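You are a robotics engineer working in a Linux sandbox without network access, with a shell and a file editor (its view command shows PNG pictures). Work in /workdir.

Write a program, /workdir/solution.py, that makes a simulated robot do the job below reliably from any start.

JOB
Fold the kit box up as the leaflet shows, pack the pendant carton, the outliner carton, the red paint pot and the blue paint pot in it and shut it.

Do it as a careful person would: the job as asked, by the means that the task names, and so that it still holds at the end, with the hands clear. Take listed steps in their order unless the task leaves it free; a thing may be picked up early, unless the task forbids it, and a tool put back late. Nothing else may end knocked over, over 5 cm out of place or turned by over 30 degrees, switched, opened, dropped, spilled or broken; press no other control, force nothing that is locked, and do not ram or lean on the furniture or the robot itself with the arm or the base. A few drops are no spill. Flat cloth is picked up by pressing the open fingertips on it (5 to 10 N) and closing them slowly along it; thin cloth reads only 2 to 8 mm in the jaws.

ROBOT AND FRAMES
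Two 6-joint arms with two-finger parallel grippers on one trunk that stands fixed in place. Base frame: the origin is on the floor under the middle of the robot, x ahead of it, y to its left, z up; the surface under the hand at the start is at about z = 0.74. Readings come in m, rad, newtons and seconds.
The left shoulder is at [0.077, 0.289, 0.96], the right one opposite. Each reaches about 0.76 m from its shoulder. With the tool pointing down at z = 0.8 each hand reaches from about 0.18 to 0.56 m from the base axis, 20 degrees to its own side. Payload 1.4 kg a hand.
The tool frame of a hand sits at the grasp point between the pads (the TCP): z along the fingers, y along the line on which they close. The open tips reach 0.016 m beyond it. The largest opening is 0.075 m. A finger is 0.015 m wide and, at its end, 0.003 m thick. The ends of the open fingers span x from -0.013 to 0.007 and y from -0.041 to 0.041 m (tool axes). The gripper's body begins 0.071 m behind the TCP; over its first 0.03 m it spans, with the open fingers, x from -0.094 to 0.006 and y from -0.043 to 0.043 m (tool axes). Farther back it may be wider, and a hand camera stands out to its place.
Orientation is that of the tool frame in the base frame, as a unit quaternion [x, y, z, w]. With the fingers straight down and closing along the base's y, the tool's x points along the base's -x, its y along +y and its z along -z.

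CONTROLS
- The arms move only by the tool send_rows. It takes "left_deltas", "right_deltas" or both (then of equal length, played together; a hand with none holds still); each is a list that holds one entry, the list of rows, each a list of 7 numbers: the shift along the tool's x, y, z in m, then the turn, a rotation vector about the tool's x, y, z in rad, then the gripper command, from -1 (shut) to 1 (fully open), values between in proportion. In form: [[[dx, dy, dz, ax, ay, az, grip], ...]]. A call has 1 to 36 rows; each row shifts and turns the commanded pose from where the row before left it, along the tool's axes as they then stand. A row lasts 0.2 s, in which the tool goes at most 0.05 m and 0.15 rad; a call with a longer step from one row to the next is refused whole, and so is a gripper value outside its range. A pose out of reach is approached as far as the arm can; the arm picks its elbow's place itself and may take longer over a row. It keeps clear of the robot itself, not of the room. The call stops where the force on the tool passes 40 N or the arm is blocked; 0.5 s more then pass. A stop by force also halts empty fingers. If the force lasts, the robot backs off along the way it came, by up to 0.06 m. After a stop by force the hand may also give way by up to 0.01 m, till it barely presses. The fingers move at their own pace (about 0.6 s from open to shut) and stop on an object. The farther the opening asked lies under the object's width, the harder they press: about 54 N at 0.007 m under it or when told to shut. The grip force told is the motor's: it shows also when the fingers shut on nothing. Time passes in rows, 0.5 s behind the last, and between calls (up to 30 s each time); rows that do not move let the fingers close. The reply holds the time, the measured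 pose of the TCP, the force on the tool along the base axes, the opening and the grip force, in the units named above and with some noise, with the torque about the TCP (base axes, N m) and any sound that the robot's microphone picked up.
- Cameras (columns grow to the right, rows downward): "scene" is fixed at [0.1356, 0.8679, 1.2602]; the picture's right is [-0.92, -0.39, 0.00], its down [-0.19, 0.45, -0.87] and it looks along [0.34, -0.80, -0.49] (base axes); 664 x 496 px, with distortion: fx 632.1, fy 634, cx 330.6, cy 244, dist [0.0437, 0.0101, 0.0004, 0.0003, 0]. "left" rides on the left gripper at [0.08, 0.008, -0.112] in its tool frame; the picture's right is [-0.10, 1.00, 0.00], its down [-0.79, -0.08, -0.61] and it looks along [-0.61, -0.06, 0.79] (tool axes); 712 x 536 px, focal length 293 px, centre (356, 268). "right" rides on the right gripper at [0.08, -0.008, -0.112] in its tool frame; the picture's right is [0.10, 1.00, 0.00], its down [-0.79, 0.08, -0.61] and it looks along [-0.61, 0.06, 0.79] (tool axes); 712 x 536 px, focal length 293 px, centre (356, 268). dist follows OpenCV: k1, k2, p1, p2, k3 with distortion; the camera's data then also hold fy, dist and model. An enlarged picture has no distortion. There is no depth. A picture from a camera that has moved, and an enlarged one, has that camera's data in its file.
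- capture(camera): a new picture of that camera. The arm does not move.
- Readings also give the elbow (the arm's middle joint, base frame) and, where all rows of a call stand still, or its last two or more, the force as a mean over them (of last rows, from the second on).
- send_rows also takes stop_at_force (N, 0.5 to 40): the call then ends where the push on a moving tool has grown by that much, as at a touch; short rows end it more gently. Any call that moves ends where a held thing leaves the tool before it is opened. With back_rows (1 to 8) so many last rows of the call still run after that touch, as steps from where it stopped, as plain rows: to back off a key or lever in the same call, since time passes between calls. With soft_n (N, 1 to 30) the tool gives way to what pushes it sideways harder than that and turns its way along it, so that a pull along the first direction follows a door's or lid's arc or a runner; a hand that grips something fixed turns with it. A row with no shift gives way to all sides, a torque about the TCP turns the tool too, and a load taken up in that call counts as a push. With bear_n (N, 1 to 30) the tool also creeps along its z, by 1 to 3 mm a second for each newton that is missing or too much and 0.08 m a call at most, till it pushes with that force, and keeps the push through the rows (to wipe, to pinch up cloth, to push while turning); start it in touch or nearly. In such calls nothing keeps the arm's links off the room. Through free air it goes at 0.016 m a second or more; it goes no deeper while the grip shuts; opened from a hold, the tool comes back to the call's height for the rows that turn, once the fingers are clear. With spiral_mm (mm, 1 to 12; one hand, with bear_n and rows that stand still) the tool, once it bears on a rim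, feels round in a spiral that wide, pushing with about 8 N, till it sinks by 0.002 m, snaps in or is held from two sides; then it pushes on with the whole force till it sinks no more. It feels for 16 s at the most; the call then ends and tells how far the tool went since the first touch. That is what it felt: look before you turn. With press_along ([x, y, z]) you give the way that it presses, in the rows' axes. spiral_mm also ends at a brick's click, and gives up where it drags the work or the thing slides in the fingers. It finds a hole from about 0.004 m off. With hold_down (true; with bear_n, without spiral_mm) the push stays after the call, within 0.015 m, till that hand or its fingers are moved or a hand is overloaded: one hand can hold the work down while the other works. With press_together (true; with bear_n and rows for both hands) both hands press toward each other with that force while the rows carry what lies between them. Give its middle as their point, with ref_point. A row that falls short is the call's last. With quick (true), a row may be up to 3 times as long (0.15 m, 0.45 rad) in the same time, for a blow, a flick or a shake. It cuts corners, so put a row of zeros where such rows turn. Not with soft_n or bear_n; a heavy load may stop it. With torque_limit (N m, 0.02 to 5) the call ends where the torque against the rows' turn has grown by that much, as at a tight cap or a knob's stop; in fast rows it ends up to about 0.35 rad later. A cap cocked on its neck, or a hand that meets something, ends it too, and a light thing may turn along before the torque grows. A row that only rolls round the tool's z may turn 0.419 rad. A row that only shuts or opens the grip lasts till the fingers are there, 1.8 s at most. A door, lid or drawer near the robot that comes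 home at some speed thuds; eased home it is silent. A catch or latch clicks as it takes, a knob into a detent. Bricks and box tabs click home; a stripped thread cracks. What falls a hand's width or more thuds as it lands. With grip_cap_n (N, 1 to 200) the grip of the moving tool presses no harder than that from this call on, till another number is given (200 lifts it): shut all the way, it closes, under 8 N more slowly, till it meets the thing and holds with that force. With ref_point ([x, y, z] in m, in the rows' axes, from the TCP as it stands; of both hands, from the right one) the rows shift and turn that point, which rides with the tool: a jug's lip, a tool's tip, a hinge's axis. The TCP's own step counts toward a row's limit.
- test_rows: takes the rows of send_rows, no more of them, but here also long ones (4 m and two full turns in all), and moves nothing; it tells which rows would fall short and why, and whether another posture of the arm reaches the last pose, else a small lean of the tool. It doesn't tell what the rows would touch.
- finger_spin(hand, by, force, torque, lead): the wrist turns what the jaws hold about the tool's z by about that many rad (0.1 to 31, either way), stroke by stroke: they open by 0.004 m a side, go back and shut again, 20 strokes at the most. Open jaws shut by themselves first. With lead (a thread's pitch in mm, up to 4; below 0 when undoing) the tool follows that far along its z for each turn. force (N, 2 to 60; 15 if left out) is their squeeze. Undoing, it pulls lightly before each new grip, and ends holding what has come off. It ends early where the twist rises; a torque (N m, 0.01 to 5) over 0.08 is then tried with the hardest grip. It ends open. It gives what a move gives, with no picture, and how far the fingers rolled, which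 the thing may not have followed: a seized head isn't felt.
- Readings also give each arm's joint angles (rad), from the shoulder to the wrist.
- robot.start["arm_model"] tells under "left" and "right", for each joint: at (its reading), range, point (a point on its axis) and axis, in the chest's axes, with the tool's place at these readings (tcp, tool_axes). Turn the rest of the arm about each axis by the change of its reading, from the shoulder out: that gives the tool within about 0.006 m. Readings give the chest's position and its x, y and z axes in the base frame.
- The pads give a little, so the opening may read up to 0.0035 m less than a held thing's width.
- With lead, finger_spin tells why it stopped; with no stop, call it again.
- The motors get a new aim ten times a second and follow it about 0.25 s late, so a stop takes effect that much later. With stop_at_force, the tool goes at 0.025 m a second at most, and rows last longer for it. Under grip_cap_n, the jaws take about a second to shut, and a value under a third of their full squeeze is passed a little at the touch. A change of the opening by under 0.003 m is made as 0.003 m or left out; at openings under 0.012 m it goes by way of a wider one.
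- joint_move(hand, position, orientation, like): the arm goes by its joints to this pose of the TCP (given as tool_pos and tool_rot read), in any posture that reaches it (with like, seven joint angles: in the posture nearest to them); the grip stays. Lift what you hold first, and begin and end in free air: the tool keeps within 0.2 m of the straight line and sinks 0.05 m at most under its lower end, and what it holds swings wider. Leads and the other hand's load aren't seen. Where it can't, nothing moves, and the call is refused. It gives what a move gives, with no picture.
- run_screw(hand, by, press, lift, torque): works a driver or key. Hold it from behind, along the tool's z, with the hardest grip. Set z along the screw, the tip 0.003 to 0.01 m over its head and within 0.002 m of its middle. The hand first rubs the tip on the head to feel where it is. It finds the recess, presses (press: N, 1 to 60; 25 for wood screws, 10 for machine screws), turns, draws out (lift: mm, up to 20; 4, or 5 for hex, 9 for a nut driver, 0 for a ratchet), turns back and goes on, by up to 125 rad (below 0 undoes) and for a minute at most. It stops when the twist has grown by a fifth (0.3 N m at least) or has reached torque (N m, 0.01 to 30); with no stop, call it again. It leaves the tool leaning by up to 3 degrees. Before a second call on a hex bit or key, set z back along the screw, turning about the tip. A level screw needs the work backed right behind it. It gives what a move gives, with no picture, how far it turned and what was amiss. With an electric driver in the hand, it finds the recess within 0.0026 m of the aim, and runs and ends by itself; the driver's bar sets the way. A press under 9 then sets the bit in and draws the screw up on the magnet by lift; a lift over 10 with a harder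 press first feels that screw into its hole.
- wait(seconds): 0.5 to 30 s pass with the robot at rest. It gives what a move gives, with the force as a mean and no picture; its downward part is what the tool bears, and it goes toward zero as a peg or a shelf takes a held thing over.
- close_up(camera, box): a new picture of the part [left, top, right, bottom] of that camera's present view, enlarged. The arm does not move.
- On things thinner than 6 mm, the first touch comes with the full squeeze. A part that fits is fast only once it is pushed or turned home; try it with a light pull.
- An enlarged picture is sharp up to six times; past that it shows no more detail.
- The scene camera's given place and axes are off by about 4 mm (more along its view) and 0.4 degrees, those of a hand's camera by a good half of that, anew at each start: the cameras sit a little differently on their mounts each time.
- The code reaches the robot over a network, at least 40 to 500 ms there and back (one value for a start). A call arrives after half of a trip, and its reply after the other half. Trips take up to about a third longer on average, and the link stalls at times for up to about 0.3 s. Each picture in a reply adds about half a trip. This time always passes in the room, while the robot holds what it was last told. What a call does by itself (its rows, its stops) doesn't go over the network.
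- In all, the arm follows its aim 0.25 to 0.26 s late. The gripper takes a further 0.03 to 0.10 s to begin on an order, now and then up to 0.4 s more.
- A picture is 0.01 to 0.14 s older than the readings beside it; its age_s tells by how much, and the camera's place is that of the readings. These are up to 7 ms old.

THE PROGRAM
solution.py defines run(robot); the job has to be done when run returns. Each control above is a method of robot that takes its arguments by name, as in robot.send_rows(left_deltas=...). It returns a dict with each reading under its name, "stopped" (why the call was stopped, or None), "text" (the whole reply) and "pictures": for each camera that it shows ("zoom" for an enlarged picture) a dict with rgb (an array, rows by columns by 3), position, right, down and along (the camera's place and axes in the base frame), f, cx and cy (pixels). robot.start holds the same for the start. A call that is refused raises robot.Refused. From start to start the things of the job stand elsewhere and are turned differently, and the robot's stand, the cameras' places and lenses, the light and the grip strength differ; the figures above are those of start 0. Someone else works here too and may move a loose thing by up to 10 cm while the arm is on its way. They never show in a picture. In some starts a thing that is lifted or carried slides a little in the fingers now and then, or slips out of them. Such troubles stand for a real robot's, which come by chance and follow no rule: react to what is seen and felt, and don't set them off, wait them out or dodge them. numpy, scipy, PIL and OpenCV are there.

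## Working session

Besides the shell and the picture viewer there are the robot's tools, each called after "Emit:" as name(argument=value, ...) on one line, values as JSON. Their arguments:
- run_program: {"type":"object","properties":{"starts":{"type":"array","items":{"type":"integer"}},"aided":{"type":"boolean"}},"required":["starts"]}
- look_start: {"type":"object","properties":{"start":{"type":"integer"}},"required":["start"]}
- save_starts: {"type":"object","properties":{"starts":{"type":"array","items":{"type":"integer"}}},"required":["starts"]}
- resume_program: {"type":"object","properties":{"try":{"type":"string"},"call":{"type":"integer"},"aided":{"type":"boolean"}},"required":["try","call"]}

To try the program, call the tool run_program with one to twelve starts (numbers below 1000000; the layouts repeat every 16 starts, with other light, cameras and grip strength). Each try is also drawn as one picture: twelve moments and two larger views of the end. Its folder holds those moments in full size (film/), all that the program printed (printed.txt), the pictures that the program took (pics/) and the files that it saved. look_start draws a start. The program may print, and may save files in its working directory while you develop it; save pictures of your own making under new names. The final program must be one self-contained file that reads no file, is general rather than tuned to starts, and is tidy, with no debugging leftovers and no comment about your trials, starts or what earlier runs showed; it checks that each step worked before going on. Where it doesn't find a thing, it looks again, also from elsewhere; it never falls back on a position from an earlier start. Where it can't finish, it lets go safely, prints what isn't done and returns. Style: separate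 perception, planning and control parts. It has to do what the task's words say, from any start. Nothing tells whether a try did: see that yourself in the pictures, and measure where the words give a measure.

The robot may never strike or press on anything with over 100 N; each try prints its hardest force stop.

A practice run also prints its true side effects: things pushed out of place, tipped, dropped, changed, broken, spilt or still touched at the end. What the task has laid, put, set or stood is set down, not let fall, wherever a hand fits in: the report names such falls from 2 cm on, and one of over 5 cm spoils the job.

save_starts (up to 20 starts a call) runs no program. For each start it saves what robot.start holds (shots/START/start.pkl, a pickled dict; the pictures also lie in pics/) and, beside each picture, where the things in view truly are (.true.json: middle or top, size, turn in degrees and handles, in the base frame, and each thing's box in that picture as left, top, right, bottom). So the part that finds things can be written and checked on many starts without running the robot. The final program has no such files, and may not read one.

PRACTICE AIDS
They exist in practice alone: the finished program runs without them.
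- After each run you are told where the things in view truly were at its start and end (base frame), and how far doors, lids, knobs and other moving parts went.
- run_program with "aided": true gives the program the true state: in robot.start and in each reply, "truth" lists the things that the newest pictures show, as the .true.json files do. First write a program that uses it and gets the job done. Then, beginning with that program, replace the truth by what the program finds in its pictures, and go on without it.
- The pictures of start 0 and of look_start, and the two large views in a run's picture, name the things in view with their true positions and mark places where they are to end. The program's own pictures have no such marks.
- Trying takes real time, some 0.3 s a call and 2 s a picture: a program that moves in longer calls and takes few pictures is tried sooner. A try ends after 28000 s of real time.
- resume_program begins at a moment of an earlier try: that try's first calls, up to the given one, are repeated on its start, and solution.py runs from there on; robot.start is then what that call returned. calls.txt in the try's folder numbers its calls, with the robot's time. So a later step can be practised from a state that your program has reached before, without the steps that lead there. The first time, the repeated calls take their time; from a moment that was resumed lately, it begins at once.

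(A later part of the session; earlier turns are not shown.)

```bash
cd /workdir && sed -n 290,540p src/d_planning.py
```

```text
    return best


def plan_ear(arms, room, name, right_side):
    """A fingertip sweeps the ear round its crease, far past square. It pushes low, or it would fold the side
    instead. The side gives way a little all the same; if told, the finger then rights it."""
    box, side, end = room.box, 1 if name[-1] == "+" else -1, 1 if name.startswith("back") else -1
    edge, first = 76.5 + 53 * cosd(box.angles["side" + name[-1]]), box.angles[name]

    def stroke(x, y, z, angle=None, push=0.0, allowed=0.0, weight=0.01, dwell=0.0):
        facing = None if angle is None else box.R @ vec(-side * cosd(angle), -end * sind(angle), 0)
        goal = Goal(box.at(side * x, end * y, z), dwell=dwell, force=push * facing if push else 0 * X)
        return Stroke(goal, facing, max(53 - z, 0), allowed, weight)

    def sweep(angle, push=1.0, dwell=0.0, off=5.0, z=None):
        early = angle < 60
        return stroke(80 - 39 * sind(angle) + off * cosd(angle), 78 + 36 * cosd(angle) + off * sind(angle),
                      z or min(10 + angle / 8, 20), angle, push, -3 if early else 8, 0.04 if early else 0.015, dwell)

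    if first < 25:
        way = [stroke(edge + 20, 118, 85), stroke(edge + 20, 118, 10, 0), stroke(84, 118, 10, 0, 0.7, -3, 0.04)]
    else:
        way = [sweep(first, 0, off=28, z=85), sweep(first, 0, off=28)]
    way += [sweep(angle) for angle in (25, 50, 75, 100, 120, 135) if angle > first]
    way += [sweep(157, dwell=14), sweep(120, 0), sweep(85, 0), stroke(34, 96, 45), stroke(34, 96, 100)]
    if right_side:
        way += [stroke(116, 60, 100), stroke(112, 60, 42, 0, 0, 8), stroke(95, 60, 42, 0, 0, 8),
                stroke(80, 60, 42, 0, 1.2, 8), stroke(102, 60, 46, 0, 0, 8), stroke(102, 60, 100)]
    places = [box.at(x, end * y, CARD) for y in (-40, -70, -108) for x in (0, -side * 35, side * 35)]
    return plan_strokes(arms, room, way, np.array(places), [name])


def plan_fold(arms, room, name, depth, place, last, dwell, places):
    """A fingertip takes the raised edge of a panel whose parent lies on the table, and pushes it over."""
    pivot, _, out, _ = room.box.crease(name)
    pivot = pivot + place * room.box.R[:, :2] @ np.abs(PANELS[name].axis)
    first = room.box.angles[name]

    def tip(angle):
        under = np.clip((100 - angle) / 30, 0, 1)  # the edge rests on the finger's shaft, later the tip on the face
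        radius = depth - 13 * (1 - under)
        return (pivot + (radius * cosd(angle) + 4 * sind(angle)) * out
                + max(radius * sind(angle) - 2 * cosd(angle) * (1 - under) - 14 * under, 2) * Z)

    def stroke(p, angle, push=0.0, dwell=0.0):
        goal = Goal(p, force=push * (cosd(angle) * Z - sind(angle) * out), dwell=dwell)
        return Stroke(goal, -out, 14, np.interp(angle, (15, 50, 100), (-8, -2, 10)), np.interp(angle, (50, 100), (0.06, 0.01)))

    start, back = tip(first) + 16 * out - min(6, (tip(first) - pivot)[2] - 2) * Z, rest_angle(last)
    way = [Stroke(Goal(start * (1, 1, 0) + (pivot[2] + depth + 35) * Z)), stroke(start, first)]
    way += [stroke(tip(angle), angle, min(4.0, 1 + (angle - first) / 15), dwell * (angle == last))
            for angle in np.linspace(first, last, int((last - first) / 17) + 2)[1:]]
    way += [stroke(tip((last + back) / 2), last), stroke(tip(back) + 14 * out, last),
            Stroke(Goal(tip(back) + 18 * out + 55 * Z))]
    return plan_strokes(arms, room, way, np.array([room.box.at(x, y, CARD) for x, y in places]), family(name))


def ways_across(box, way, x=0.0, asides=(-35, -28, -20, -10, 0, 10, 20)):
    """The paths that follow a way in the box's middle plane with the jaws closing along it, and their costs.
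    A row of the way holds y, z, the lean toward +y, the opening, the finger that is meant (+1, -1, 0 for
    their middle), the force along y and z, and the dwell."""
    variants, away = list(itertools.product((1, -1), asides)), np.sign(box.R[0, 0])
    paths = [[Goal(box.at(away * x, y, z), box.R @ turn(X, -lean) @ tool_turn(90 - 90 * side, away * aside),
                   fingertip(side * finger, opening), opening, box.R @ vec(0, along, upward), dwell=dwell)
              for y, z, lean, opening, finger, along, upward, dwell in way] for side, aside in variants]
    return paths, np.array([0.006 * (abs(aside) - np.abs(asides).min()) for _, aside in variants])


def plan_across(arms, room, way, places, ignore, *placing):
    return plan_push(arms, room, *ways_across(room.box, way, *placing), np.array([room.box.at(x, y, CARD) for x, y in places]), ignore)


def plan_alone(arm, room, way, x=0.0, **around):
    """A way across for one given hand."""
    paths, costs = ways_across(room.box, way, x)
    scores = rate_paths(arm, room, paths, **around) - costs
    return Push(arm.name, paths[scores.argmax()], None, scores.max())


def on_inner_wall(wall, slope, reach, above=0.0):
    """y and z of a point of the inner wall, with the front wall and the inner wall at these slopes."""
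    return (-81.5 - 59.8 * cosd(wall) - reach * cosd(slope) - above * sind(slope),
            CARD / 2 + 59.8 * sind(wall) + reach * sind(slope) - above * cosd(slope))


FRONT_PARTS = family("front") + ["front ear+", "front ear-"]


def plan_raise(arms, room):
    """The jaws take the inner wall and lift the front wall by it."""
    first = room.box.angles["top"] + room.box.angles["inner"]

    def row(wall, slope, reach, opening, force=0.0, dwell=0.0):
        return (*on_inner_wall(wall, slope, reach), slope - 90, opening, 0, force * sind(wall), force * cosd(wall), dwell)

    edge, height = on_inner_wall(0, min(first, 60), 50)
    low = max(height - 24, 6)
    way = [(edge - 22, z, -30, 62, -1, 0, 0, 0) for z in (70, low)] + [(edge + 2, low, -30, 48, -1, 0, 0, 0)]
    way += [row(0, 60, 22, 24, 0.1), row(0, 60, 22, 0, 0.1), row(2, 90, 22, 0, 0.1, 7)]
    way += [row(wall, 90 + wall * 0.25, 22, 0, 3) for wall in (15, 30, 45, 60)]
    way += [row(72, 108, 22, 0, 2.5, 7), row(44, 95, 22, 0), row(44, 95, 22, 44), row(44, 95, 80, 44)]
    return plan_across(arms, room, way, [(x, y) for y in (25, 42, 55) for x in (0, -30, 30)], FRONT_PARTS)


def plan_roll(arms, room):
    """One finger pushes the front wall upright and rolls the inner wall over; then the jaws pinch both."""
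    wall, knee = room.box.angles["front"], room.box.angles["top"] + room.box.angles["inner"]

    def row(wall, knee, opening, force, above=3.0):
        slope = wall + knee
        return (*on_inner_wall(wall, slope, 36, above), np.interp(slope, (190, 250), (-20, -2)), opening, 1,
                force * np.interp(slope, (100, 180, 240), (1, 0, -0.3)), force * np.interp(slope, (100, 160), (0, -1)), 0)

    y, z, *rest = start = row(wall, knee, 55, 0, 18)
    way = [(y, z + 45, *rest), start, row(wall + 12, knee + 2, 55, 1), row(70, knee + 2, 55, 1.5),
           row(85, knee + 2, 55, 2), row(91, knee + 8, 55, 2.5), row(91, 75, 55, 2.5), row(91, 92, 55, 3.5),
           row(91, 112, 52, 4), row(90, 135, 46, 4), row(88, 155, 38, 4)]
    way += [(-78, 15, -2, 24, 0, 0, 0, 0), (-78, 15, -2, 0, 0, 0, 0, 0)]
    return plan_across(arms, room, way, [(x, y) for y in (65, 108, 160) for x in (0, -35, 35)], FRONT_PARTS, -46, (-22,))


@dataclass
class Latching:
    """One hand rolls the inner wall over and pinches it; the other presses on the wall's top till the tabs click."""
    roll: Push
    press: Goal
    score: float


def plan_latch(arms, room):
    roll = plan_roll(arms, room)
    if roll.score < 0:
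        return Latching(roll, Goal(), roll.score)
    box = room.box.folded({"front": 90, "top": 70, "inner": 110, "side+": 89, "side-": 89, "front ear+": 90, "front ear-": 90})
    ridge = box.at(np.sign(box.R[0, 0]) * 56, -74.5, 59.5)
    choose = plan_hold(arms[HANDS[roll.hand == "left"]], replace(room, box=box), ridge[None],
                       downward_turns(10, (-10, -5, 0, 5, 10)), 32)
    press, score = choose(swept_spheres(arms[roll.hand], roll.path[-1:]), roll.score)
    return Latching(roll, replace(press, tip=TIP), score)


LID_PARTS = family("back")


def on_lid(wall, lid, reach, depth=0.0):
    """y and z of a point that rides with the lid: reach from its crease, depth toward its inner side."""
    slope = wall + lid
    return (81.5 + 53 * cosd(wall) + reach * cosd(slope) - depth * sind(slope),
            CARD / 2 + 53 * sind(wall) + reach * sind(slope) + depth * cosd(slope))


def plan_lift_lid(arms, room):
    """The jaws take the flap and lift the lid and the back wall by it."""
    flap = room.box.angles["flap"]

    def row(wall, lid, reach, opening, force=0.0, dwell=0.0):
        lean = np.clip(90 - wall - lid - flap, -20, 32)
        bent = 90 - lean - wall - lid if force else flap
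        return (*on_lid(wall, lid, 155 + reach * cosd(bent), reach * sind(bent)), lean, opening, 0,
                -force * sind(wall), force * cosd(wall), dwell)

    way = [row(0, 0, 90, 44), row(0, 0, 23, 44), row(0, 0, 23, 0), row(0, 3, 23, 0, 0.5)]
    way += [row(wall, 7, 23, 0, 1) for wall in (12, 26, 40, 54)] + [row(68, 7, 23, 0, 1, 10)]
    way += [row(54, 4, 23, 0, 0.3), row(40, 0, 23, 0), row(40, 0, 23, 44), row(40, 0, 65, 44)]
    return plan_across(arms, room, way, [(x, y) for y in (-10, 10, -30) for x in (0, -25, 25)], LID_PARTS)


AJAR = 64.0  # the lid's angle at which the wings are in the tray and the flap is still over it


@dataclass
class Shutting:
    """The rear hand pushes the lid over while the fore hand stops the box. Then the rear hand stops the box
    with one finger and lowers the lid with the other, while the fore hand tucks the flap in."""
    stop: Push
    over: Push
    tuck: Push
    lower: Push
    press: Push

    @property
    def score(self):
        return min(part.score for part in (self.stop, self.over, self.tuck, self.lower, self.press))


def plan_shut(arms, room):
    box = room.box
    rear, fore = (arms[name] for name in (HANDS if box.R[1, 1] > 0 else HANDS[::-1]))
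    wall, lid, flap = (box.angles[name] for name in ("back", "lid", "flap"))

    def push(wall, lid, reach, force, off=0.0, stopping=0.0):
        slope = wall + lid
        depth, lean = np.interp(slope, (110, 155), (-4.5, -2)), np.interp(slope, (50, 100, 155, 180), (38, 32, 35, 22))
        return (*on_lid(wall, lid, reach, depth - off), lean, np.interp(slope, (40, 70), (45, 67)), -1,
                -force * sind(slope) - stopping, force * cosd(slope), 0)

    y, z, _, *rest = start = push(wall, lid, 132, 0, 28)
    way = [(y + 28, z + 25, 30, *rest), start, push(wall + 6, lid + 3, 132, 1)]
    way += [push(angle, max(lid, 6), reach, 1) for angle, reach in ((60, 128), (73, 105), (86, 78)) if angle > wall + 10]
    way += [push(91, angle, 58, 3) for angle in (15, 28, 40, 49, 57, AJAR) if angle > lid]
    lowering = [push(90, angle, 58, 3.5, 0, stopping) for angle, stopping in zip((AJAR, 67, 71, 75, 79, 85), (2, 3, 3, 3, 3, 2))]
    whole = plan_alone(rear, room, way + lowering, 20, ignore=LID_PARTS + ["back ear+", "back ear-"])

    def tuck(lid, flap, force, off=0.0):
        reach = 153.5 + 29 * cosd(flap) + (3 + off) * sind(flap)
        slope = 90 + lid + flap
        return (*on_lid(90, lid, reach, 29 * sind(flap) - (3 + off) * cosd(flap)), -35, 0, 0,
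                -force * sind(slope), force * cosd(slope), 0)

    ajar = replace(room, box=box.folded({"back": 90, "lid": AJAR}))
    touched = LID_PARTS + FRONT_PARTS
    tucking = [(-135, 60, -35, 0, 0, 0, 0, 0), (-135, 115, -35, 0, 0, 0, 0, 0), tuck(AJAR, flap, 0, 14), tuck(AJAR, flap + 5, 0.5),
               tuck(AJAR, 97, 1.5), tuck(AJAR, 116, 3)]
    tucking += [tuck(angle, 182 - angle, 3) for angle in (67, 71, 74, 77)] + [(-100, 95, -35, 0, 0, 0, 0, 0)]
    stop = [(y, z, -35, 0, 0, 0, 0, 0) for y, z in ((-120, 75), (-100, 40), (-86, 40))]
    press = [(-60, 105, -15, 0, 0, 0, 0, 0), (-55, 66, -15, 0, 0, 0, -2, 0), (-55, 55, -15, 0, 0, 0, -7, 18), (-60, 110, -15, 0, 0, 0, 0, 0)]
    front = plan_alone(fore, ajar, stop + tucking + press, ignore=touched)
    split = len(stop), len(stop) + len(tucking)
    return Shutting(replace(front, path=front.path[:split[0]]), replace(whole, path=whole.path[:len(way)]),
                    replace(front, path=front.path[split[0]:split[1]]), replace(whole, path=whole.path[len(way):]),
                    replace(front, path=front.path[split[1]:]))


def plan_carry(arms, room, name, target):
    """The best way to pinch a raised side and slide the box to the target."""
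    box, sign = room.box, 1 if name[-1] == "+" else -1
    slope = np.clip(box.angles[name], 62, 90)
    paths, costs = [], []
    for place, flip, aside in itertools.product((-45, 0, 45), (90, -90), (-25, -12, 0, 12, 25)):
        R = turn(Y, sign * (90 - slope)) @ turn(X, aside) @ tool_turn(flip)

        def goal(share, reach, opening):
            at = box.toward(target, share)
            return Goal(at.at(sign * (76.5 + reach * cosd(slope)), place, 2.5 + reach * sind(slope)), at.R @ R, TIP,
                        opening, speed=12)

        paths.append([goal(0, 90, 50), goal(0, 26, 50), goal(0, 26, 0), goal(0, 26, 0)]
                     + [goal(share, 26, 0) for share in np.linspace(0, 1, 7)[1:]] + [goal(1, 26, 50), goal(1, 90, 50)])
        costs.append(0.004 * abs(aside))
    plans = []
    for hand, arm in arms.items():
        scores = np.minimum(rate_paths(arm, room, [path[:3] for path in paths], ignore=family(name)),
                            rate_paths(arm, replace(room, box=None), paths)) - costs
        plans.append(Push(hand, paths[scores.argmax()], None, scores.max()))
    return max(plans, key=lambda plan: plan.score)
```

```bash
cd /workdir && cat src/e_control.py
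```

```text
# ======================================================================================
# Control
# ======================================================================================

class Link:
    """Calls the robot and keeps its latest readings."""

    def __init__(self, robot):
        self.robot, self.reply, self.clicks = robot, robot.start, 0

    def call(self, control, **arguments):
        self.reply = getattr(self.robot, control)(**arguments)
        self.clicks += self.reply.get("heard", "").count("click")
        return self.reply


class Hand:
    """Moves one arm. The joints are soft, so friction and the wanted force are added to the commands."""

    def __init__(self, link, name):
        self.link, self.name, self.arm = link, name, Arm(name, link.robot.start)
        self.aim = self.command = self.arm.start_joints
        self.heading, self.trim, self.force = np.zeros(6), np.zeros(6), np.zeros(3)
        self.tip, self.grip = TIP, self.opening
        self.sag = vec(0, 0.005, 0.005, -0.005, 0, 0)  # refined after each swing through free air

    @property
    def q(self):
        return np.array(self.link.reply[self.name + "_joint angles"])[MOVING_JOINTS]

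    @property
    def opening(self):
        return self.link.reply[self.name + "_opening"] * 1e3

    @property
    def squeeze(self):
        return self.link.reply[self.name + "_gripper_force"]

    def where(self, tip=None):
        """Measured place of a point of the tool."""
        q = self.q - GIVE * self.arm.torques(self.q, self.force, self.tip)
        p, R = self.arm.true_pose(q)
        return p + R @ (self.tip if tip is None else tip)

    def aimed(self):
        p, R = self.arm.true_pose(self.aim)
        return p + R @ self.tip, R

    def lag(self):
        """How far the joints are behind their commands, beyond what friction and weight explain."""
        return self.command - self.q + self.sag - self.arm.dead_band(self.q) * self.heading

    def pushing(self):
        """The force that the tip exerts, from how far the joints lag."""
        torque = STIFFNESS * self.lag()
        levers = np.stack([self.arm.torques(self.q, axis, self.tip) for axis in (X, Y, Z)], 1)
        weight = 1 / (STIFFNESS * DEAD_BAND)
        return np.linalg.lstsq(levers * weight[:, None], torque * weight, rcond=None)[0]

    def correct(self, most):
        """Adds to the next commands what the joints fall short by, up to a pushing force of most."""
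        wanted = self.aim + GIVE * self.arm.torques(self.aim, self.force, self.tip)
        self.trim = self.trim + 0.6 * (wanted - self.q)
        self.trim *= most / max(np.linalg.norm(self.pushing()), most)

    def spheres(self):
        return np.column_stack(self.arm.spheres(self.q, self.opening))

    def move(self, *goals, grip_cap=None):
        """Goes straight from goal to goal. False if the robot stopped on the way."""
        (p, R), tip, grip, force, rows = self.aimed(), self.tip, self.grip, self.force, []
        for goal in goals:
            end_tip = tip if goal.tip is None else goal.tip
            end_R = R if goal.R is None else goal.R
            end_p = p + R @ (end_tip - tip) if goal.p is None else goal.p
            grip = grip if goal.grip is None else goal.grip
            swing = log_rot(R.T @ end_R)
            shift = np.linalg.norm(end_p - end_R @ end_tip - p + R @ tip)
            count = max(shift / goal.speed, np.linalg.norm(swing) / min(0.11, goal.speed / 100),
                        np.linalg.norm(goal.force - force) / 4, 1)
            share = np.linspace(0, 1, int(np.ceil(count - 1e-3)) + 1)[1:, None]
            turns, tips = R @ exp_rot(share * swing), tip + share * (end_tip - tip)
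            aims = self.arm.true_joints(p + share * (end_p - p) - apply(turns, tips), turns)
            rows += zip(aims, tips, force + share * (goal.force - force), [grip] * len(aims))
            p, R, tip, force = end_p, end_R, end_tip, goal.force
        return self.play(rows, grip_cap)

    def swing(self, route, grip):
        """Goes by the joints through free air."""
        rows, q, self.trim = [], self.aim, np.zeros(6)
        for end in route:
            for share in np.linspace(0, 1, int(np.abs(end - q).max() / 0.08) + 2)[1:]:
                rows.append((q + share * (end - q), self.tip, np.zeros(3), grip))
            q = end
        if not self.play(rows):
            return False
        self.sag = self.sag - 0.2 * np.clip(self.lag(), -0.015, 0.015)
        return True

    def play(self, rows, grip_cap=None):
        states, aim, command, heading = [], self.aim, self.command, self.heading
        for next_aim, tip, force, grip in rows + rows[-1:]:
            if self.arm.margin(next_aim) < 0:
                raise Trouble(f"the {self.name} hand cannot reach where it has to go")
            heading = np.clip(heading + (next_aim - aim) / 0.002, -1, 1)
            torque = self.arm.torques(next_aim, force, tip)
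            target = (next_aim + self.trim - self.sag + self.arm.dead_band(next_aim) * heading
                      + torque * (1 / STIFFNESS + GIVE))
            target = np.clip(target, self.arm.limits[0] + 0.01, self.arm.limits[1] - 0.01)
            p, R = self.arm.pose(np.array([command, target]))
            parts = int(max(np.linalg.norm(p[1] - p[0]) / 46, np.linalg.norm(log_rot(R[0].T @ R[1])) / 0.14)) + 1
            states += [(command + (target - command) * (k + 1) / parts, next_aim, heading, tip, force, grip)
                       for k in range(parts)]
            aim, command = next_aim, target
        return all(self.send(states[i:i + 36], grip_cap) for i in range(0, len(states), 36))

    def send(self, states, grip_cap):
        p, R = self.arm.pose(np.array([self.command] + [state[0] for state in states]))
        grips = np.clip([2 * state[-1] / MAX_OPENING - 1 for state in states], -1, 1)
        back = transposed(R[:-1])
        rows = np.column_stack([apply(back, np.diff(p, axis=0)) / 1e3, log_rot(back @ R[1:]), grips])
        options = {} if grip_cap is None else {"grip_cap_n": grip_cap}
        reply = self.link.call("send_rows", **{self.name + "_deltas": [rows.tolist()]}, **options)
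        self.command, self.aim, self.heading, self.tip, self.force, self.grip = states[-1]
        SPY.log.append((self.name, self.command, self.q, self.heading, self.force, self.aim, self.trim))  # DEV
        short = [text for key, text in reply.items() if "out of reach" in key]
        if reply["stopped"] or short:
            note("STOP", reply["stopped"], short)
        if reply["stopped"]:
            self.command = self.aim = self.q
            self.heading, self.trim, self.force = np.zeros(6), np.zeros(6), np.zeros(3)
        elif short:
            row = int(short[0].split()[1].strip(",")) - 1
            self.command, self.aim, self.heading, self.tip, self.force, self.grip = states[row]
        return not (reply["stopped"] or short)

    def wait(self, seconds):
        self.link.call("wait", seconds=seconds)

    def settle(self, p):
        """Corrects the aim till the tip is over p."""
        for _ in range(3):
            miss = (p - self.where()) * (1, 1, 0)
            if np.linalg.norm(miss) < 1.5:
                break
            self.move(Goal(self.aimed()[0] + 0.8 * miss))

    def touch_down(self, p, force):
        """Sets the tip on the surface at p and presses. Returns where it stands."""
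        self.move(Goal(p + 9 * Z))
        self.settle(p)
        over = self.aimed()[0]
        self.move(Goal(vec(*over[:2], p[2] - 6), speed=4))
        foot = self.where()
        self.move(Goal(foot, force=-force * Z))
        return foot

    def lift_off(self):
        """Stops pressing and draws the hand back along its fingers."""
        foot = self.where()
        self.move(Goal(foot + 3 * Z), Goal(foot - 85 * self.aimed()[1][:, 2], speed=15))


class Rig:
    """Both hands, and what they know of the room."""

    PARK = [vec(x, y, 930) for x in (230, 280) for y in (400, 340, 280)]

    def __init__(self, robot):
        self.link, self.room = Link(robot), Room()
        self.hands = {name: Hand(self.link, name) for name in HANDS}
        self.arms = {name: hand.arm for name, hand in self.hands.items()}

    def other(self, hand):
        return self.hands[HANDS[hand.name == "left"]]

    def parking(self, hand):
        """Joint angles at which a hand is out of the way."""
        p = np.array(self.PARK) * (1, 1, 1) * hand.arm.mirror * (1, -1, 1)
        R = np.array([DOWN] * len(p))
        score = ease(hand.arm, self.room, p, R, TIP, 0, working=False)
        return hand.arm.true_joints(p - R @ TIP, R)[np.argmax(score - 0.01 * np.arange(len(p)))]

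    def parked_spheres(self):
        """For each hand, where the other one is when it is parked."""
        return {name: np.column_stack(self.other(hand).arm.spheres(self.parking(self.other(hand)), 0))
                for name, hand in self.hands.items()}

    def swing(self, hand, q, grip):
        if np.abs(q - hand.aim).max() > 0.01 or grip != hand.grip:
            route = plan_route(hand.arm, self.room, hand.aim, q, max(grip, hand.opening),
                               others=self.other(hand).spheres())
            if not hand.swing(route, grip):
                raise Trouble(f"the {hand.name} arm was stopped on its way")

    def park(self, hand):
        self.swing(hand, self.parking(hand), 0)

    def travel(self, hand, p, R, tip=TIP, grip=0.0):
        hand.tip = tip
        self.swing(hand, hand.arm.true_joints(p - R @ tip, R), grip)

    def make_way(self, hand, path):
        """Parks the other hand unless it is well clear of a path."""
        other = self.other(hand).spheres()
        if (sphere_distance(other[:, :3], swept_spheres(hand.arm, path)) - other[:, 3]).min() < 40:
            self.park(self.other(hand))

    def sighted_shift(self, hand):
        was = self.room.box
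        now = truth(self, hand.name)
        self.room.box = was
        return now.origin - was.origin

    def carry(self, plan):
        """Takes the blank by a raised panel and slides it to another place."""
        hand, first = self.hands[plan.hand], plan.path[0]
        self.park(self.other(hand))
        self.travel(hand, first.p, first.R, first.tip, first.grip)
        for part in (plan.path[1:3], plan.path[3:-2], plan.path[-2:]):
            if not hand.move(*part, grip_cap=20):
                raise Trouble(f"the {hand.name} hand was stopped")


class Levering:
    """Folds a panel with one hand that stays anchored on the parent panel. In each pass the jaws bite
    the panel's edge and the hand rolls; the crease keeps a part of that, and the next bite is deeper."""

    LEVEL = -5.5  # roll at which one finger stands on the card and the other bears on the table
    BITE, SQUEEZE, INWARD, SLACK = 10.0, 8.5, 0.13, 9.0
    DWELL, LONG_DWELL = 7.0, 18.0

    def __init__(self, rig, lever):
        self.rig, self.lever, self.hand = rig, lever, rig.hands[lever.hand]
        self.foot = None

    def goal(self, roll, opening, grip=None, pressing=1.0):
        return Goal(self.foot, self.lever.turn(roll), self.lever.tip(opening), opening if grip is None else grip,
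                    -pressing * self.lever.press * (Z + self.INWARD * self.lever.out), speed=8)

    def land(self, roll, opening):
        lever = self.lever
        self.rig.park(self.rig.other(self.hand))
        self.rig.travel(self.hand, lever.foot + 45 * Z, lever.turn(0), lever.tip(opening), opening)
        self.foot = self.hand.touch_down(lever.foot, lever.press)
        self.press(roll, opening)

    def press(self, roll, opening, grip=None, cap=None):
        self.foot = vec(*self.foot[:2], self.hand.where(self.lever.tip(self.hand.opening))[2])
        self.hand.move(self.goal(roll, opening, grip), grip_cap=cap)
        watch(self, roll)

    def squeeze(self, roll, expected, cap):
        """Rolls while the jaws press on. True if they have met the edge."""
        self.press(roll, expected, max(expected - 11, 6), cap)
        return self.hand.squeeze > 2

    def fold(self, span, angle, wanted):
        """span gives the distance from the anchor to the edge at a panel's angle.
        Returns the angle at which the panel should now rest."""
        hand, level = self.hand, self.LEVEL if angle < 10 else 0.0
        self.land(level, min(span(angle) + self.SLACK, MAX_OPENING))
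        for _ in range(4):
            held = self.squeeze(level, span(angle), self.BITE) or self.squeeze(level, hand.opening, self.BITE)
            bite, roll = hand.opening, level
            while held and roll < self.lever.most - 1:
                roll += (self.lever.most - level) / 3
                held = self.squeeze(roll, hand.opening - 1, self.SQUEEZE)
            hand.wait(self.DWELL)
            angle = max(angle, rest_angle(angle + 1.25 * (roll - level) - 4))
            wide, level = min(bite + 7, MAX_OPENING), 0.0
            hand.move(self.goal(roll, hand.opening + 6), self.goal(roll * 0.6, wide), self.goal(level, wide))
            watch(self, level)
            if angle > wanted or not held:
                break
        self.leave(level, wide)
        return angle

    def leave(self, roll, opening):
        self.hand.move(self.goal(roll, opening, pressing=0), Goal(self.foot + 65 * Z, speed=12))

    def push_over(self, span, inset, last, spare):
        """Closes the jaws on a panel that is half up, till the free fingertip has pushed it to the last angle."""
        hand, most = self.hand, self.lever.most
        narrow = (CARD / 2 * (1 + cosd(last)) + inset * sind(last)) / sind(last - most) - spare
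        self.land(2, min(span + self.SLACK, MAX_OPENING))
        for share in np.linspace(0, 1, 6):
            self.press(2 + share * (most - 2), span - 3 + share * (narrow - span + 3), cap=self.SQUEEZE)
        hand.wait(self.LONG_DWELL)
        hand.move(self.goal(most * 0.7, narrow + 14), self.goal(most * 0.3, inset + 16), self.goal(2, inset + 28))
        self.leave(2, inset + 28)


class Pushing:
    """One hand follows a path against the card's spring while the other keeps the blank in place."""

    MOST = 11.0

    def __init__(self, rig, plan):
        self.rig, self.plan = rig, plan
        self.hand = rig.hands[plan.hand]
        self.holder = rig.other(self.hand)
        self.foot, self.shift = None, np.zeros(3)

    def hold_down(self):
        hold = self.plan.holder
        over = replace(hold, p=hold.p + STANDOFF * Z, grip=0.0)
        self.rig.make_way(self.holder, [over, replace(over, p=hold.p)])
        self.rig.travel(self.holder, over.p, over.R, over.tip)
        self.holder.touch_down(hold.p, HOLD)
        self.foot = self.holder.where()

    def stop_with(self, path):
        """Sets the other hand's fingertips beside a wall, so that the box cannot slide that way."""
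        first, *rest = (replace(goal, p=goal.p + self.shift, speed=8) for goal in path)
        self.rig.travel(self.holder, first.p, first.R, first.tip)
        self.holder.move(*rest)
        self.holder.settle(rest[-1].p)
        self.foot = self.holder.where() - self.shift

    def approach(self):
        first = self.plan.path[0]
        self.rig.travel(self.hand, first.p + self.shift, first.R, first.tip, first.grip)

    def slid(self):
        """How far the blank has moved, taking the other hand along."""
        if self.foot is not None:
            self.shift = (self.holder.where() - self.foot) * (1, 1, 0)
        return self.shift

    def follow(self, goals):
        for goal in goals:
            pressing = goal.force.any()
            if pressing:
                self.hand.correct(self.MOST)
            else:
                self.hand.trim = self.hand.trim * 0.3
            if not self.hand.move(replace(goal, p=goal.p + self.slid(), speed=8 if pressing else 15)):
                raise Trouble(f"the {self.hand.name} hand was stopped")
            if goal.dwell:
                self.hand.wait(goal.dwell)
            watch_push(self, goal)

    def let_go(self):
        self.foot = None
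        self.holder.lift_off()

    def run(self):
        self.hold_down()
        self.approach()
        self.follow(self.plan.path[1:])
        self.let_go()


def latch_front(rig, plan):
    rolling = Pushing(rig, plan.roll)
    pincher, presser = rolling.hand, rolling.holder
    rolling.hold_down()
    rolling.approach()
    rolling.follow(plan.roll.path[1:-1])
    for cap in (25, 8):  # a light pinch lets the inner wall slide down into its slots
        pincher.move(Goal(grip=0), Goal(), Goal(), Goal(), grip_cap=cap)
        watch_push(rolling, plan.roll.path[-1])
    ridge = plan.press.p + rolling.slid()
    rolling.let_go()
    rig.travel(presser, ridge + STANDOFF * Z, plan.press.R)
    ridge = plan.press.p + rig.sighted_shift(presser)
    clicks = rig.link.clicks
    presser.touch_down(ridge, 6)
    for force in (20, 27, 32, 36):
        if rig.link.clicks < clicks + 2:
            presser.move(Goal(presser.where(), force=-force * Z))
            watch_push(rolling, plan.roll.path[-1])
    presser.lift_off()
    pincher.move(Goal(grip=36), Goal(), grip_cap=20)
    pincher.lift_off()
    return rig.link.clicks > clicks


def shut_lid(rig, plan):
    rear, fore = Pushing(rig, plan.over), Pushing(rig, plan.tuck)
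    rig.park(rear.hand)
    rear.stop_with(plan.stop.path)
    rear.approach()
    rear.follow(plan.over.path[1:])
    fore.shift, rear.foot = rear.shift, None
    *folding, away = plan.tuck.path
    steps = len(plan.lower.path) - 1
    fore.follow(folding[:-steps])
    for lower, tuck in zip(plan.lower.path, folding[-steps:]):
        rear.follow([lower])
        fore.shift = (rear.hand.where() - lower.p) * (1, 1, 0)
        fore.follow([tuck])
    rear.follow(plan.lower.path[-1:])
    fore.follow([away] + plan.press.path)
    fore.let_go()
```

```bash
cd /workdir && cat dev/aid.py dev/e21.py dev/e22.py dev/e24.py; cat t/p1.py; cat t/t8.py t/t9.py t/s1.py
```

```text
import pickle
np.set_printoptions(precision=1,suppress=True,linewidth=200)
NAMES={'right side':'side+','left side':'side-','right front ear':'front ear+','left front ear':'front ear-','right back ear':'back ear+','left back ear':'back ear-','front wall':'front','wall top':'top','inner wall':'inner','back wall':'back','lid':'lid','right lid wing':'wing+','left lid wing':'wing-','lid flap':'flap'}
SHORT=lambda n:''.join(w[0] for w in n.rstrip('+-').split())+n[-1] if n[-1] in '+-' else n
def note(*a): print(*a)
class Spy:
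    "counts calls, keeps truth, pictures and the state for resuming"
    def __init__(s,robot,start=None):
        s.r=robot;s.start=start or robot.start;s.Refused=getattr(robot,'Refused',RuntimeError);s.n=0;s.time=0;s.text='';s.things={};s.ang={};s.shots=[];s.marks={};s.rig=None;s.eat(robot.start);s.log=[]
    def eat(s,r):
        s.fresh={}
        for t in r.get('truth',[]):
            s.things[t['name']]=t
            if 'now' in t: s.fresh[NAMES[t['name'][8:]]]=t['now']
        s.ang.update(s.fresh)
    def __getattr__(s,k):
        def f(**kw):
            r=getattr(s.r,k)(**kw);s.n+=1;s.time=r.get('time_s',0) or getattr(s,'time',0)
            if r.get('heard'): print('SOUND',k,r['heard'])
            if k in('capture','close_up'):
                s.eat(r);pic=dict(list(r['pictures'].values())[0]);pic['rgb']=cv2.imencode('.png',pic['rgb'])[1] if KEEP else None
                s.shots.append(dict(n=s.n,cam=kw['camera'],pic=pic,truth=r.get('truth'),ang=dict(s.ang),q={h:x.q for h,x in s.rig.hands.items()},errors={h:x.errors for h,x in s.rig.arms.items()}))
            return r
        return f
    def box(s):
        t=s.things['kit box'];return Box(turn(Z,t['yaw']),vec(t['centre'][0]*1e3,t['centre'][1]*1e3,740),{**dict.fromkeys(PANELS,0.),**s.ang})
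    def angles(s): return ' '.join(f"{SHORT(n)}={a:.0f}" for n,a in sorted(s.fresh.items()) if abs(a)>1.5)
    def mark(s,name):
        g=s.rig;s.marks[name]=dict(n=s.n,ang=dict(s.ang),things=dict(s.things),room=pickle.dumps(plain(g.room)),hands={h:{**{k:v for k,v in vars(x).items() if k not in('link','arm')},'errors':x.arm.errors} for h,x in g.hands.items()})
        print('mark',name,s.n,'t=%.0f'%s.time)
    def save(s): pickle.dump(dict(shots=s.shots,marks=s.marks,log=s.log,start={**s.start,'pictures':{c:{k:v for k,v in p.items() if k!='rgb'} for c,p in s.start['pictures'].items()}}),open('data.pkl','wb'))
KEEP=True
def plain(o):
    if hasattr(o,'__dataclass_fields__'): return ('@',type(o).__name__,{k:plain(v) for k,v in vars(o).items()})
    if isinstance(o,dict): return {k:plain(v) for k,v in o.items()}
    return o
def unplain(o):
    if isinstance(o,tuple) and len(o)==3 and isinstance(o[0],str) and o[0]=='@': return globals()[o[1]](**{k:unplain(v) for k,v in o[2].items()})
    if isinstance(o,dict): return {k:unplain(v) for k,v in o.items()}
    return o
def begin(robot):
    global SPY
    S=globals().get('STATE');SPY=Spy(robot,S and S['start']);rig=SPY.rig=Rig(SPY)
    if S:
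        SPY.n=S['n'];SPY.ang=S['ang'];SPY.things=S['things'];rig.room=unplain(pickle.loads(S['room']))
        for h,d in S['hands'].items(): rig.arms[h].errors=d.pop('errors');vars(rig.hands[h]).update({k:v for k,v in d.items() if k not in('q','opening','squeeze')})
        rig.link.reply=robot.start
    return rig
def run(robot):
    rig=begin(robot)
    try: main(rig)
    except Trouble as e: print('TROUBLE',e)
    finally: SPY.save()
def truth(rig,cam='scene'):
    SPY.capture(camera=cam);rig.room.box=SPY.box();return rig.room.box
def zoom(P,half=130):
    cam=SPY.start['pictures']['scene'];d=np.array(P)/1e3-cam['position'];z=d@np.array(cam['along'])
    u=cam['f']*(d@np.array(cam['right']))/z+cam['cx'];v=cam['f']*(d@np.array(cam['down']))/z+cam['cy'];r=half/1e3*cam['f']/z
    u=np.clip(u,r,664-r);v=np.clip(v,r*.75,496-r*.75)
    SPY.close_up(camera='scene',box=[float(x) for x in(u-r,v-r*.747,u+r,v+r*.747)])
VERB=True
def watch(lv,roll):
    if not VERB: return
    h=lv.hand;SPY.capture(camera=h.name);B=SPY.box()
    print(f' r{roll:.0f} w{h.opening:.1f} f{h.squeeze:.1f}',(h.where(lv.lever.tip(h.opening))-lv.foot)@B.R,' '.join('%.0f'%SPY.fresh.get(w,-99) for w in WATCH))
def aided_calibration(rig,hands=HANDS):
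    B=rig.room.box=SPY.box()
    for h in rig.hands.values(): rig.park(h)
    for name in hands:
        hand=rig.hands[name];a=hand.arm;sg=1 if name=='left' else -1;c=B.at(0,30,0);obs=[]
        for x,y,z,yaw,lx,ly in[(20,100,110,0,0,10),(100,0,70,40,-15,20),(0,-30,70,70,0,20),(0,0,60,-20,10,0),(50,160,90,30,-10,10)]:
            rig.travel(hand,c+vec(x,sg*y,z),tool_turn(-sg*yaw,lx,sg*ly));pic=SPY.capture(camera=name)['pictures'][name]
            R=camera_axes(pic)@a.lens_turn.T;q=a.joints(np.array(pic['position'])*1e3-R@a.lens,R);pc,C=a.camera_pose(q)
            Rc,tc,info=OLD['fit_flat'](pic,C.T@B.R,C.T@(B.origin-pc))
            if info['n']<80: continue
            C=B.R@Rc.T;obs.append((q,B.origin-C@tc,C))
            def res(e):
                out=[e/a.ERROR_SPREAD]
                for q,p,C in obs:
                    p1,C1=a.camera_pose(q,e);out+=[p1+C1[:,2]*180-p-C[:,2]*180,log_rot(C1@C.T)/.005]
                return np.concatenate(out)
            for _ in range(2):
                r=res(a.errors);J=np.array([(res(a.errors+e*1e-5)-r)/1e-5 for e in np.eye(12)]).T
                a.errors=a.errors-np.linalg.lstsq(J,r,rcond=None)[0]
        if obs: print(name,len(obs),np.degrees(a.errors[:6]),a.errors[6:9],'rms %.1f'%np.std(res(a.errors)[12:]))
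        rig.park(hand)

def show(plan,B):
    f=lambda R:'x%s z%s'%(np.round(B.R.T@R[:,0],1),np.round(B.R.T@R[:,2],1))
    print('plan',plan.hand,'%.2f'%plan.score,f(plan.path[-1].R),'hold',B.local(plan.holder.p),f(plan.holder.R))
def watch_push(pu,goal):
    if not VERB: return
    h=pu.hand;B=pu.rig.room.box;zoom(h.where()-10*Z,110)
    print(' ',B.local(goal.p).round().astype(int),'e',(B.local(h.where())-B.local(goal.p)).round().astype(int),'F',(h.pushing()@B.R).round().astype(int),'sl',(pu.slid()@B.R)[:2].round().astype(int),B.local(SPY.box().origin)[:2].round().astype(int),' '.join(f"{SHORT(n)}={SPY.fresh[n]:.0f}" for n in WATCH if n in SPY.fresh))
ROLLS={42:.6,36:.5,30:.3,25:0}
def state(rig,tag=''):
    B=truth(rig);print(tag,B.origin[:2],B.yaw.round(),SPY.angles());return B
def lever(rig,name,places,inset,press,rolls=ROLLS):
    truth(rig)
    lever,score=plan_lever(rig.arms,rig.room,name,places,inset,press,rolls,rig.parked_spheres())
    print(name,lever.hand,rig.room.box.local(lever.foot),lever.side,lever.lean,lever.most,'%.2f'%score)
    return Levering(rig,lever)
def ratchet(rig,name,places,depth,inset,wanted,verb=False):
    global WATCH,VERB
    WATCH=[name];V=VERB;VERB=V and verb
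    for _ in range(3):
        a=truth(rig).angles[name]
        if a>wanted-9: break
        a=lever(rig,name,places,inset,24).fold(lambda a:inset+depth*cosd(a),a,wanted);state(rig,'%.0f'%a)
    VERB=V
def onehand(rig,name,places,depth,first,inset,last,spare,verb=False):
    global VERB
    ratchet(rig,name,places,depth,first,38);V=VERB;VERB=V and verb
    a=rig.room.box.angles[name];lever(rig,name,places,inset,22).push_over(inset+depth*cosd(a),inset,last,spare);state(rig);VERB=V
def carry(rig,x,y,yaw):
    B=truth(rig);plan=max((plan_carry(rig.arms,rig.room,n,B.moved(x,y,yaw)) for n in('side+','side-') if B.angles[n]>50),key=lambda p:p.score)
    print('carry',plan.hand,'%.2f'%plan.score,B.local(plan.path[1].p));rig.carry(plan);state(rig)
def push(rig,plan,verb=False):
    global VERB
    V=VERB;VERB=V and verb;show(plan,rig.room.box);pu=Pushing(rig,plan);pu.run();VERB=V;state(rig)
def sides(rig):
    for name in('side+','side-'): onehand(rig,name,(-50,-25,0,25,50),53,11,27,135,5,True)
    SPY.mark('sides')
def knee(rig):
    ratchet(rig,'inner',(0,-12,12),49.7,3,40);SPY.mark('knee')
def ears(rig):
    global WATCH
    for name in('back ear+','back ear-','front ear+','front ear-'):
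        WATCH=[name,'side'+name[-1]];truth(rig);push(rig,plan_ear(rig.arms,rig.room,name,name[0]=='f'),name=='back ear+')
    SPY.mark('ears')
def front(rig):
    global WATCH
    WATCH=['front','top','inner','front ear+','front ear-','side+','side-'];truth(rig)
    push(rig,plan_raise(rig.arms,rig.room));SPY.mark('raised')
def latch(rig):
    global WATCH
    WATCH=['front','top','inner','front ear+','front ear-','side+','side-'];B=truth(rig)
    plan=plan_latch(rig.arms,rig.room);show(plan.roll,B);print(plan.score,latch_front(rig,plan));state(rig);SPY.mark('latched')
def wings(rig):
    onehand(rig,'wing+',(215,230,245),45,18,34,156,7,True)
    onehand(rig,'wing-',(215,230,245),45,18,34,156,7);SPY.mark('wings')
    onehand(rig,'flap',(0,-15,15),43,18,30,113,0);SPY.mark('flap')
def lift_lid(rig):
    global WATCH
    WATCH=['back','lid','flap','back ear+','back ear-'];truth(rig);push(rig,plan_lift_lid(rig.arms,rig.room),True);SPY.mark('lifted')
def shut(rig):
    global WATCH
    WATCH=['back','lid','flap','wing+','wing-'];truth(rig)
    plan=plan_shut(rig.arms,rig.room);print('%.2f %.2f'%(plan.over.score,plan.tuck.score));shut_lid(rig,plan);state(rig);SPY.mark('shut')
def main(rig):
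    aided_calibration(rig);SPY.mark('cal')
    onehand(rig,'side+',(-50,-25,0,25,50),53,11,27,135,5,True);carry(rig,372,40,0)
    onehand(rig,'side-',(-50,-25,0,25,50),53,11,27,135,5,True);SPY.mark('sides')
    knee(rig);ears(rig);carry(rig,385,110,0);front(rig);latch(rig);carry(rig,380,20,0);wings(rig);lift_lid(rig);shut(rig)
    print('\n'*40)
SURVEY=[(330,110,1000,-90,-8,0),(420,180,1050,-10,-25,0),(370,310,1050,40,-18,-18),(320,290,1000,55,-8,0)]
def main(rig):
    B=rig.room.box=SPY.box();rng=np.random.default_rng(1);Rig.PARK=[vec(250,330,930)]
    def shot(h,tag): SPY.capture(camera=h.name);SPY.shots[-1].update(tag=tag,w=h.opening,ws={n:x.opening for n,x in rig.hands.items()})
    rig.park(rig.hands['right'])
    for name in HANDS:
        h=rig.hands[name];sg=1 if name=='left' else -1
        for x,y,z,yaw,lx,ly in SURVEY: rig.travel(h,vec(x,sg*y,z),tool_turn(sg*yaw,lx,sg*ly),0*X);shot(h,'survey')
        S=rig.other(h).spheres()
        for yaw,lx,ly in[(30,0,10),(-40,-15,15),(-100,10,10)]:
            R=tool_turn(sg*yaw,lx,sg*ly);C=R@h.arm.lens_turn;P=np.array([B.at(x,y,0)-C@unit(vec(0,-.25,1))*290-R@h.arm.lens for x,y in[(0,0),(0,100),(0,-80),(-60,0),(60,0),(0,200)]])
            e=ease(h.arm,rig.room,P,np.array([R]*len(P)),0*X,75,others=S,working=False)-.05*np.arange(len(P))-9*(P[:,0]>470)
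            if e.max()>.2: rig.travel(h,P[e.argmax()],R,0*X,75);shot(h,'cal')
        rig.park(h)
    SPY.capture(camera='scene');SPY.shots[-1]['tag']='scene'
    print('\n'*40)
from s1 import *
import glob
def views(run,tags=None):
    D=pickle.load(open(glob.glob(f'/workdir/runs/{run}')[0]+'/data.pkl','rb'));As={h:Arm(h,D['start']) for h in HANDS};T=Tracker(As);V=[]
    for s in D['shots']:
        if s['cam']=='scene' or tags and s.get('tag','cal') not in tags: continue
        pic=dict(s['pic']);pic['rgb']=cv2.imdecode(pic['rgb'],1);w=s['w'] if 'w' in s else s['reply'][s['cam']+'_opening']*1e3 if 'reply' in s else 0
        v=View(As[s['cam']],s['q'][s['cam']],w,pic);v.s=s;V.append(v)
    return D,T,V
def overlay(v,T,state=None):
    im=np.clip(v.rgb*(.6+.4*v.free[...,None])*130/np.percentile(v.rgb,70),0,255).astype(np.uint8)[...,::-1].copy();o=Outline(T.box(state),v.camera())
    for m,c in((o.borders(),(0,255,0)),(o.flutes(),(255,0,255))):
        for p in in_sight(v.free,m)[2]: cv2.circle(im,tuple(np.int32(p*16)),16,c,-1,cv2.LINE_AA,4)
    return im
def sheet(ims,cols,w):
    ims=[cv2.resize(i,(w,w*i.shape[0]//i.shape[1]),interpolation=cv2.INTER_AREA) for i in ims];ims+=[ims[0]*0]*(-len(ims)%cols);cv2.imwrite('/tmp/m.png',np.vstack([np.hstack(ims[i:i+cols]) for i in range(0,len(ims),cols)]))
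def calibrate(run,verb=True):
    D,T,V=views(run);t=time.time();B=locate_box([v for v in V if v.s.get('tag')=='survey'] or V[:10],T.box());kb=[x for s in D['shots'] for x in s['truth'] if x['name']=='kit box'][0]
    T.expect(B,15,4);out=[];t1=time.time()
    for v in V:
        ok=T.see(v,radius=45);out.append('%s%d/%d%s'%('' if ok else '!',*T.quality[:2],'f'*len(find_fingertips(v))))
    tr=vec(kb['centre'][0]*1e3,kb['centre'][1]*1e3,kb['yaw'])
    if verb: print(run,vec(*B.origin[:2],B.yaw)-tr,T.state[:3]-tr,*out,'%.1f %.1f'%(t1-t,time.time()-t1))
    return D,T,V
if __name__=='__main__':
    for s in(0,1,3,4,6,8,10,11,14,15):
        D,T,V=calibrate(f'044_start{s}');print('     ',*[(np.degrees(a.errors[:6]),a.errors[12:15],a.errors[16:19]) for a in T.arms.values()])
import sys;sys.path.insert(0,'/workdir')
from t5 import LATCHED
from sim import *
G=load('e19','e20')
wp=G['watch_push']
def w2(pu,goal):
    wp(pu,goal);print('      ',contacts(G['SPY'].r),'w%.0f'%pu.hand.opening)
G['watch_push']=w2
def main(rig):
    G['shut'](rig)
sim,out=trial(G,main,mu=.5,pose=(365,10,0),load=.1,state=LATCHED|{'wing+':(175,97),'wing-':(175,97),'flap':(128,70),'back':(85,40)});print(out)
sim.draw(sim.film[6:],view=(180,8),at=(0,0,90),scale=1.,cols=5,size=(300,230))
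import sys;sys.path.insert(0,'/workdir')
from sim import *
G=load('e21')
def main(rig):
    exec('sides(rig);carry(rig,372,40,0);knee(rig);ears(rig);carry(rig,385,110,0);front(rig);latch(rig)',G,dict(rig=rig))
sim,out=trial(G,main,mu=.5,pose=(352,36,2),quiet=True);print(out)
import sys;sys.path.insert(0,'/workdir')
from sim import *
from multiprocessing import Pool
G=load();globals().update({k:v for k,v in G.items() if k[0]!='_' and k not in('load','run')})
st=pickle.load(open('/workdir/shots/9/start.pkl','rb'));A={h:Arm(h,st) for h in HANDS}
def box(x,y,yaw,ang): return Box(turn(Z,yaw),vec(x,y,740)).folded(ang)
def f(c):
    name,x,y,yaw=c
    return plan_ear(A,Room(box(x,y,yaw,{'side+':78,'side-':78,'inner':46})),name).score
def desc(R):
    z=-R[:,2];L=exp_rot(np.cross(Z,z)/max(np.linalg.norm(np.cross(Z,z)),1e-9)*np.arccos(np.clip(z[2],-1,1)));Y0=L.T@R@DOWN.T
    return '(%.0f %.0f,%.0f)'%(np.degrees(np.arctan2(Y0[1,0],Y0[0,0])),*np.degrees(np.arcsin(z[:2])))
if __name__=='__main__':
  for x in (360,400):
    for name in('front ear-','front ear+','back ear-','back ear+'):
        t=time.time();B=box(x,37,0,{'side+':78,'side-':78,'inner':46});p=plan_ear(A,Room(B),name)
        print(x,name,p.hand,'%.2f'%p.score,'%.1fs'%(time.time()-t),*[desc(g.R) for g in p.path],'hold',B.local(p.holder.p),desc(p.holder.R))
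def why(arm,room,path,ignore=(),others=None):
    out=[]
    for g in path:
        q=arm.true_joints(g.p-g.R@g.tip,g.R);mg=np.nan_to_num(np.minimum(q-arm.limits[0],arm.limits[1]-q),nan=-9)
        if mg.min()<.1: out.append('far' if mg.min()<-8 else 'q%d:%.2f'%(mg.argmin()+1,mg.min()));continue
        m,r=arm.spheres(q,g.grip or 0);m=m[FINGER_ENDS:];r=r[FINGER_ENDS:]
        c={'table':m[:,2]-740,'side':SIDE_LIMIT-abs(m[:,1]),'beam':np.maximum(m[:,0]-BEAM_FRONT,m[:,2]-BEAM_TOP)+10}
        if room.box is not None: c|={n:room.box.distance(m,[k for k in PANELS if k!=n]) for n in PANELS if n not in ignore}
        if others is not None: c['other']=sphere_distance(m,others)
        k=min(c,key=lambda k:(c[k]-r).min());v=(c[k]-r).min();out.append('.' if v>10 else '%s#%d:%.0f'%(k,(c[k]-r).argmin()+FINGER_ENDS,v))
    return ' '.join(out)
def spy_paths():
    orig=G['plan_push']
    def pp(arms,room,paths,costs,places,ignore,*a):
        for h in HANDS:
            for p in paths[1::2]+paths[2::5]: print(h[0],desc(p[0].R),why(arms[h],room,p,ignore)[:200])
        return orig(arms,room,paths,costs,places,ignore,*a)
    G['plan_push']=pp
```

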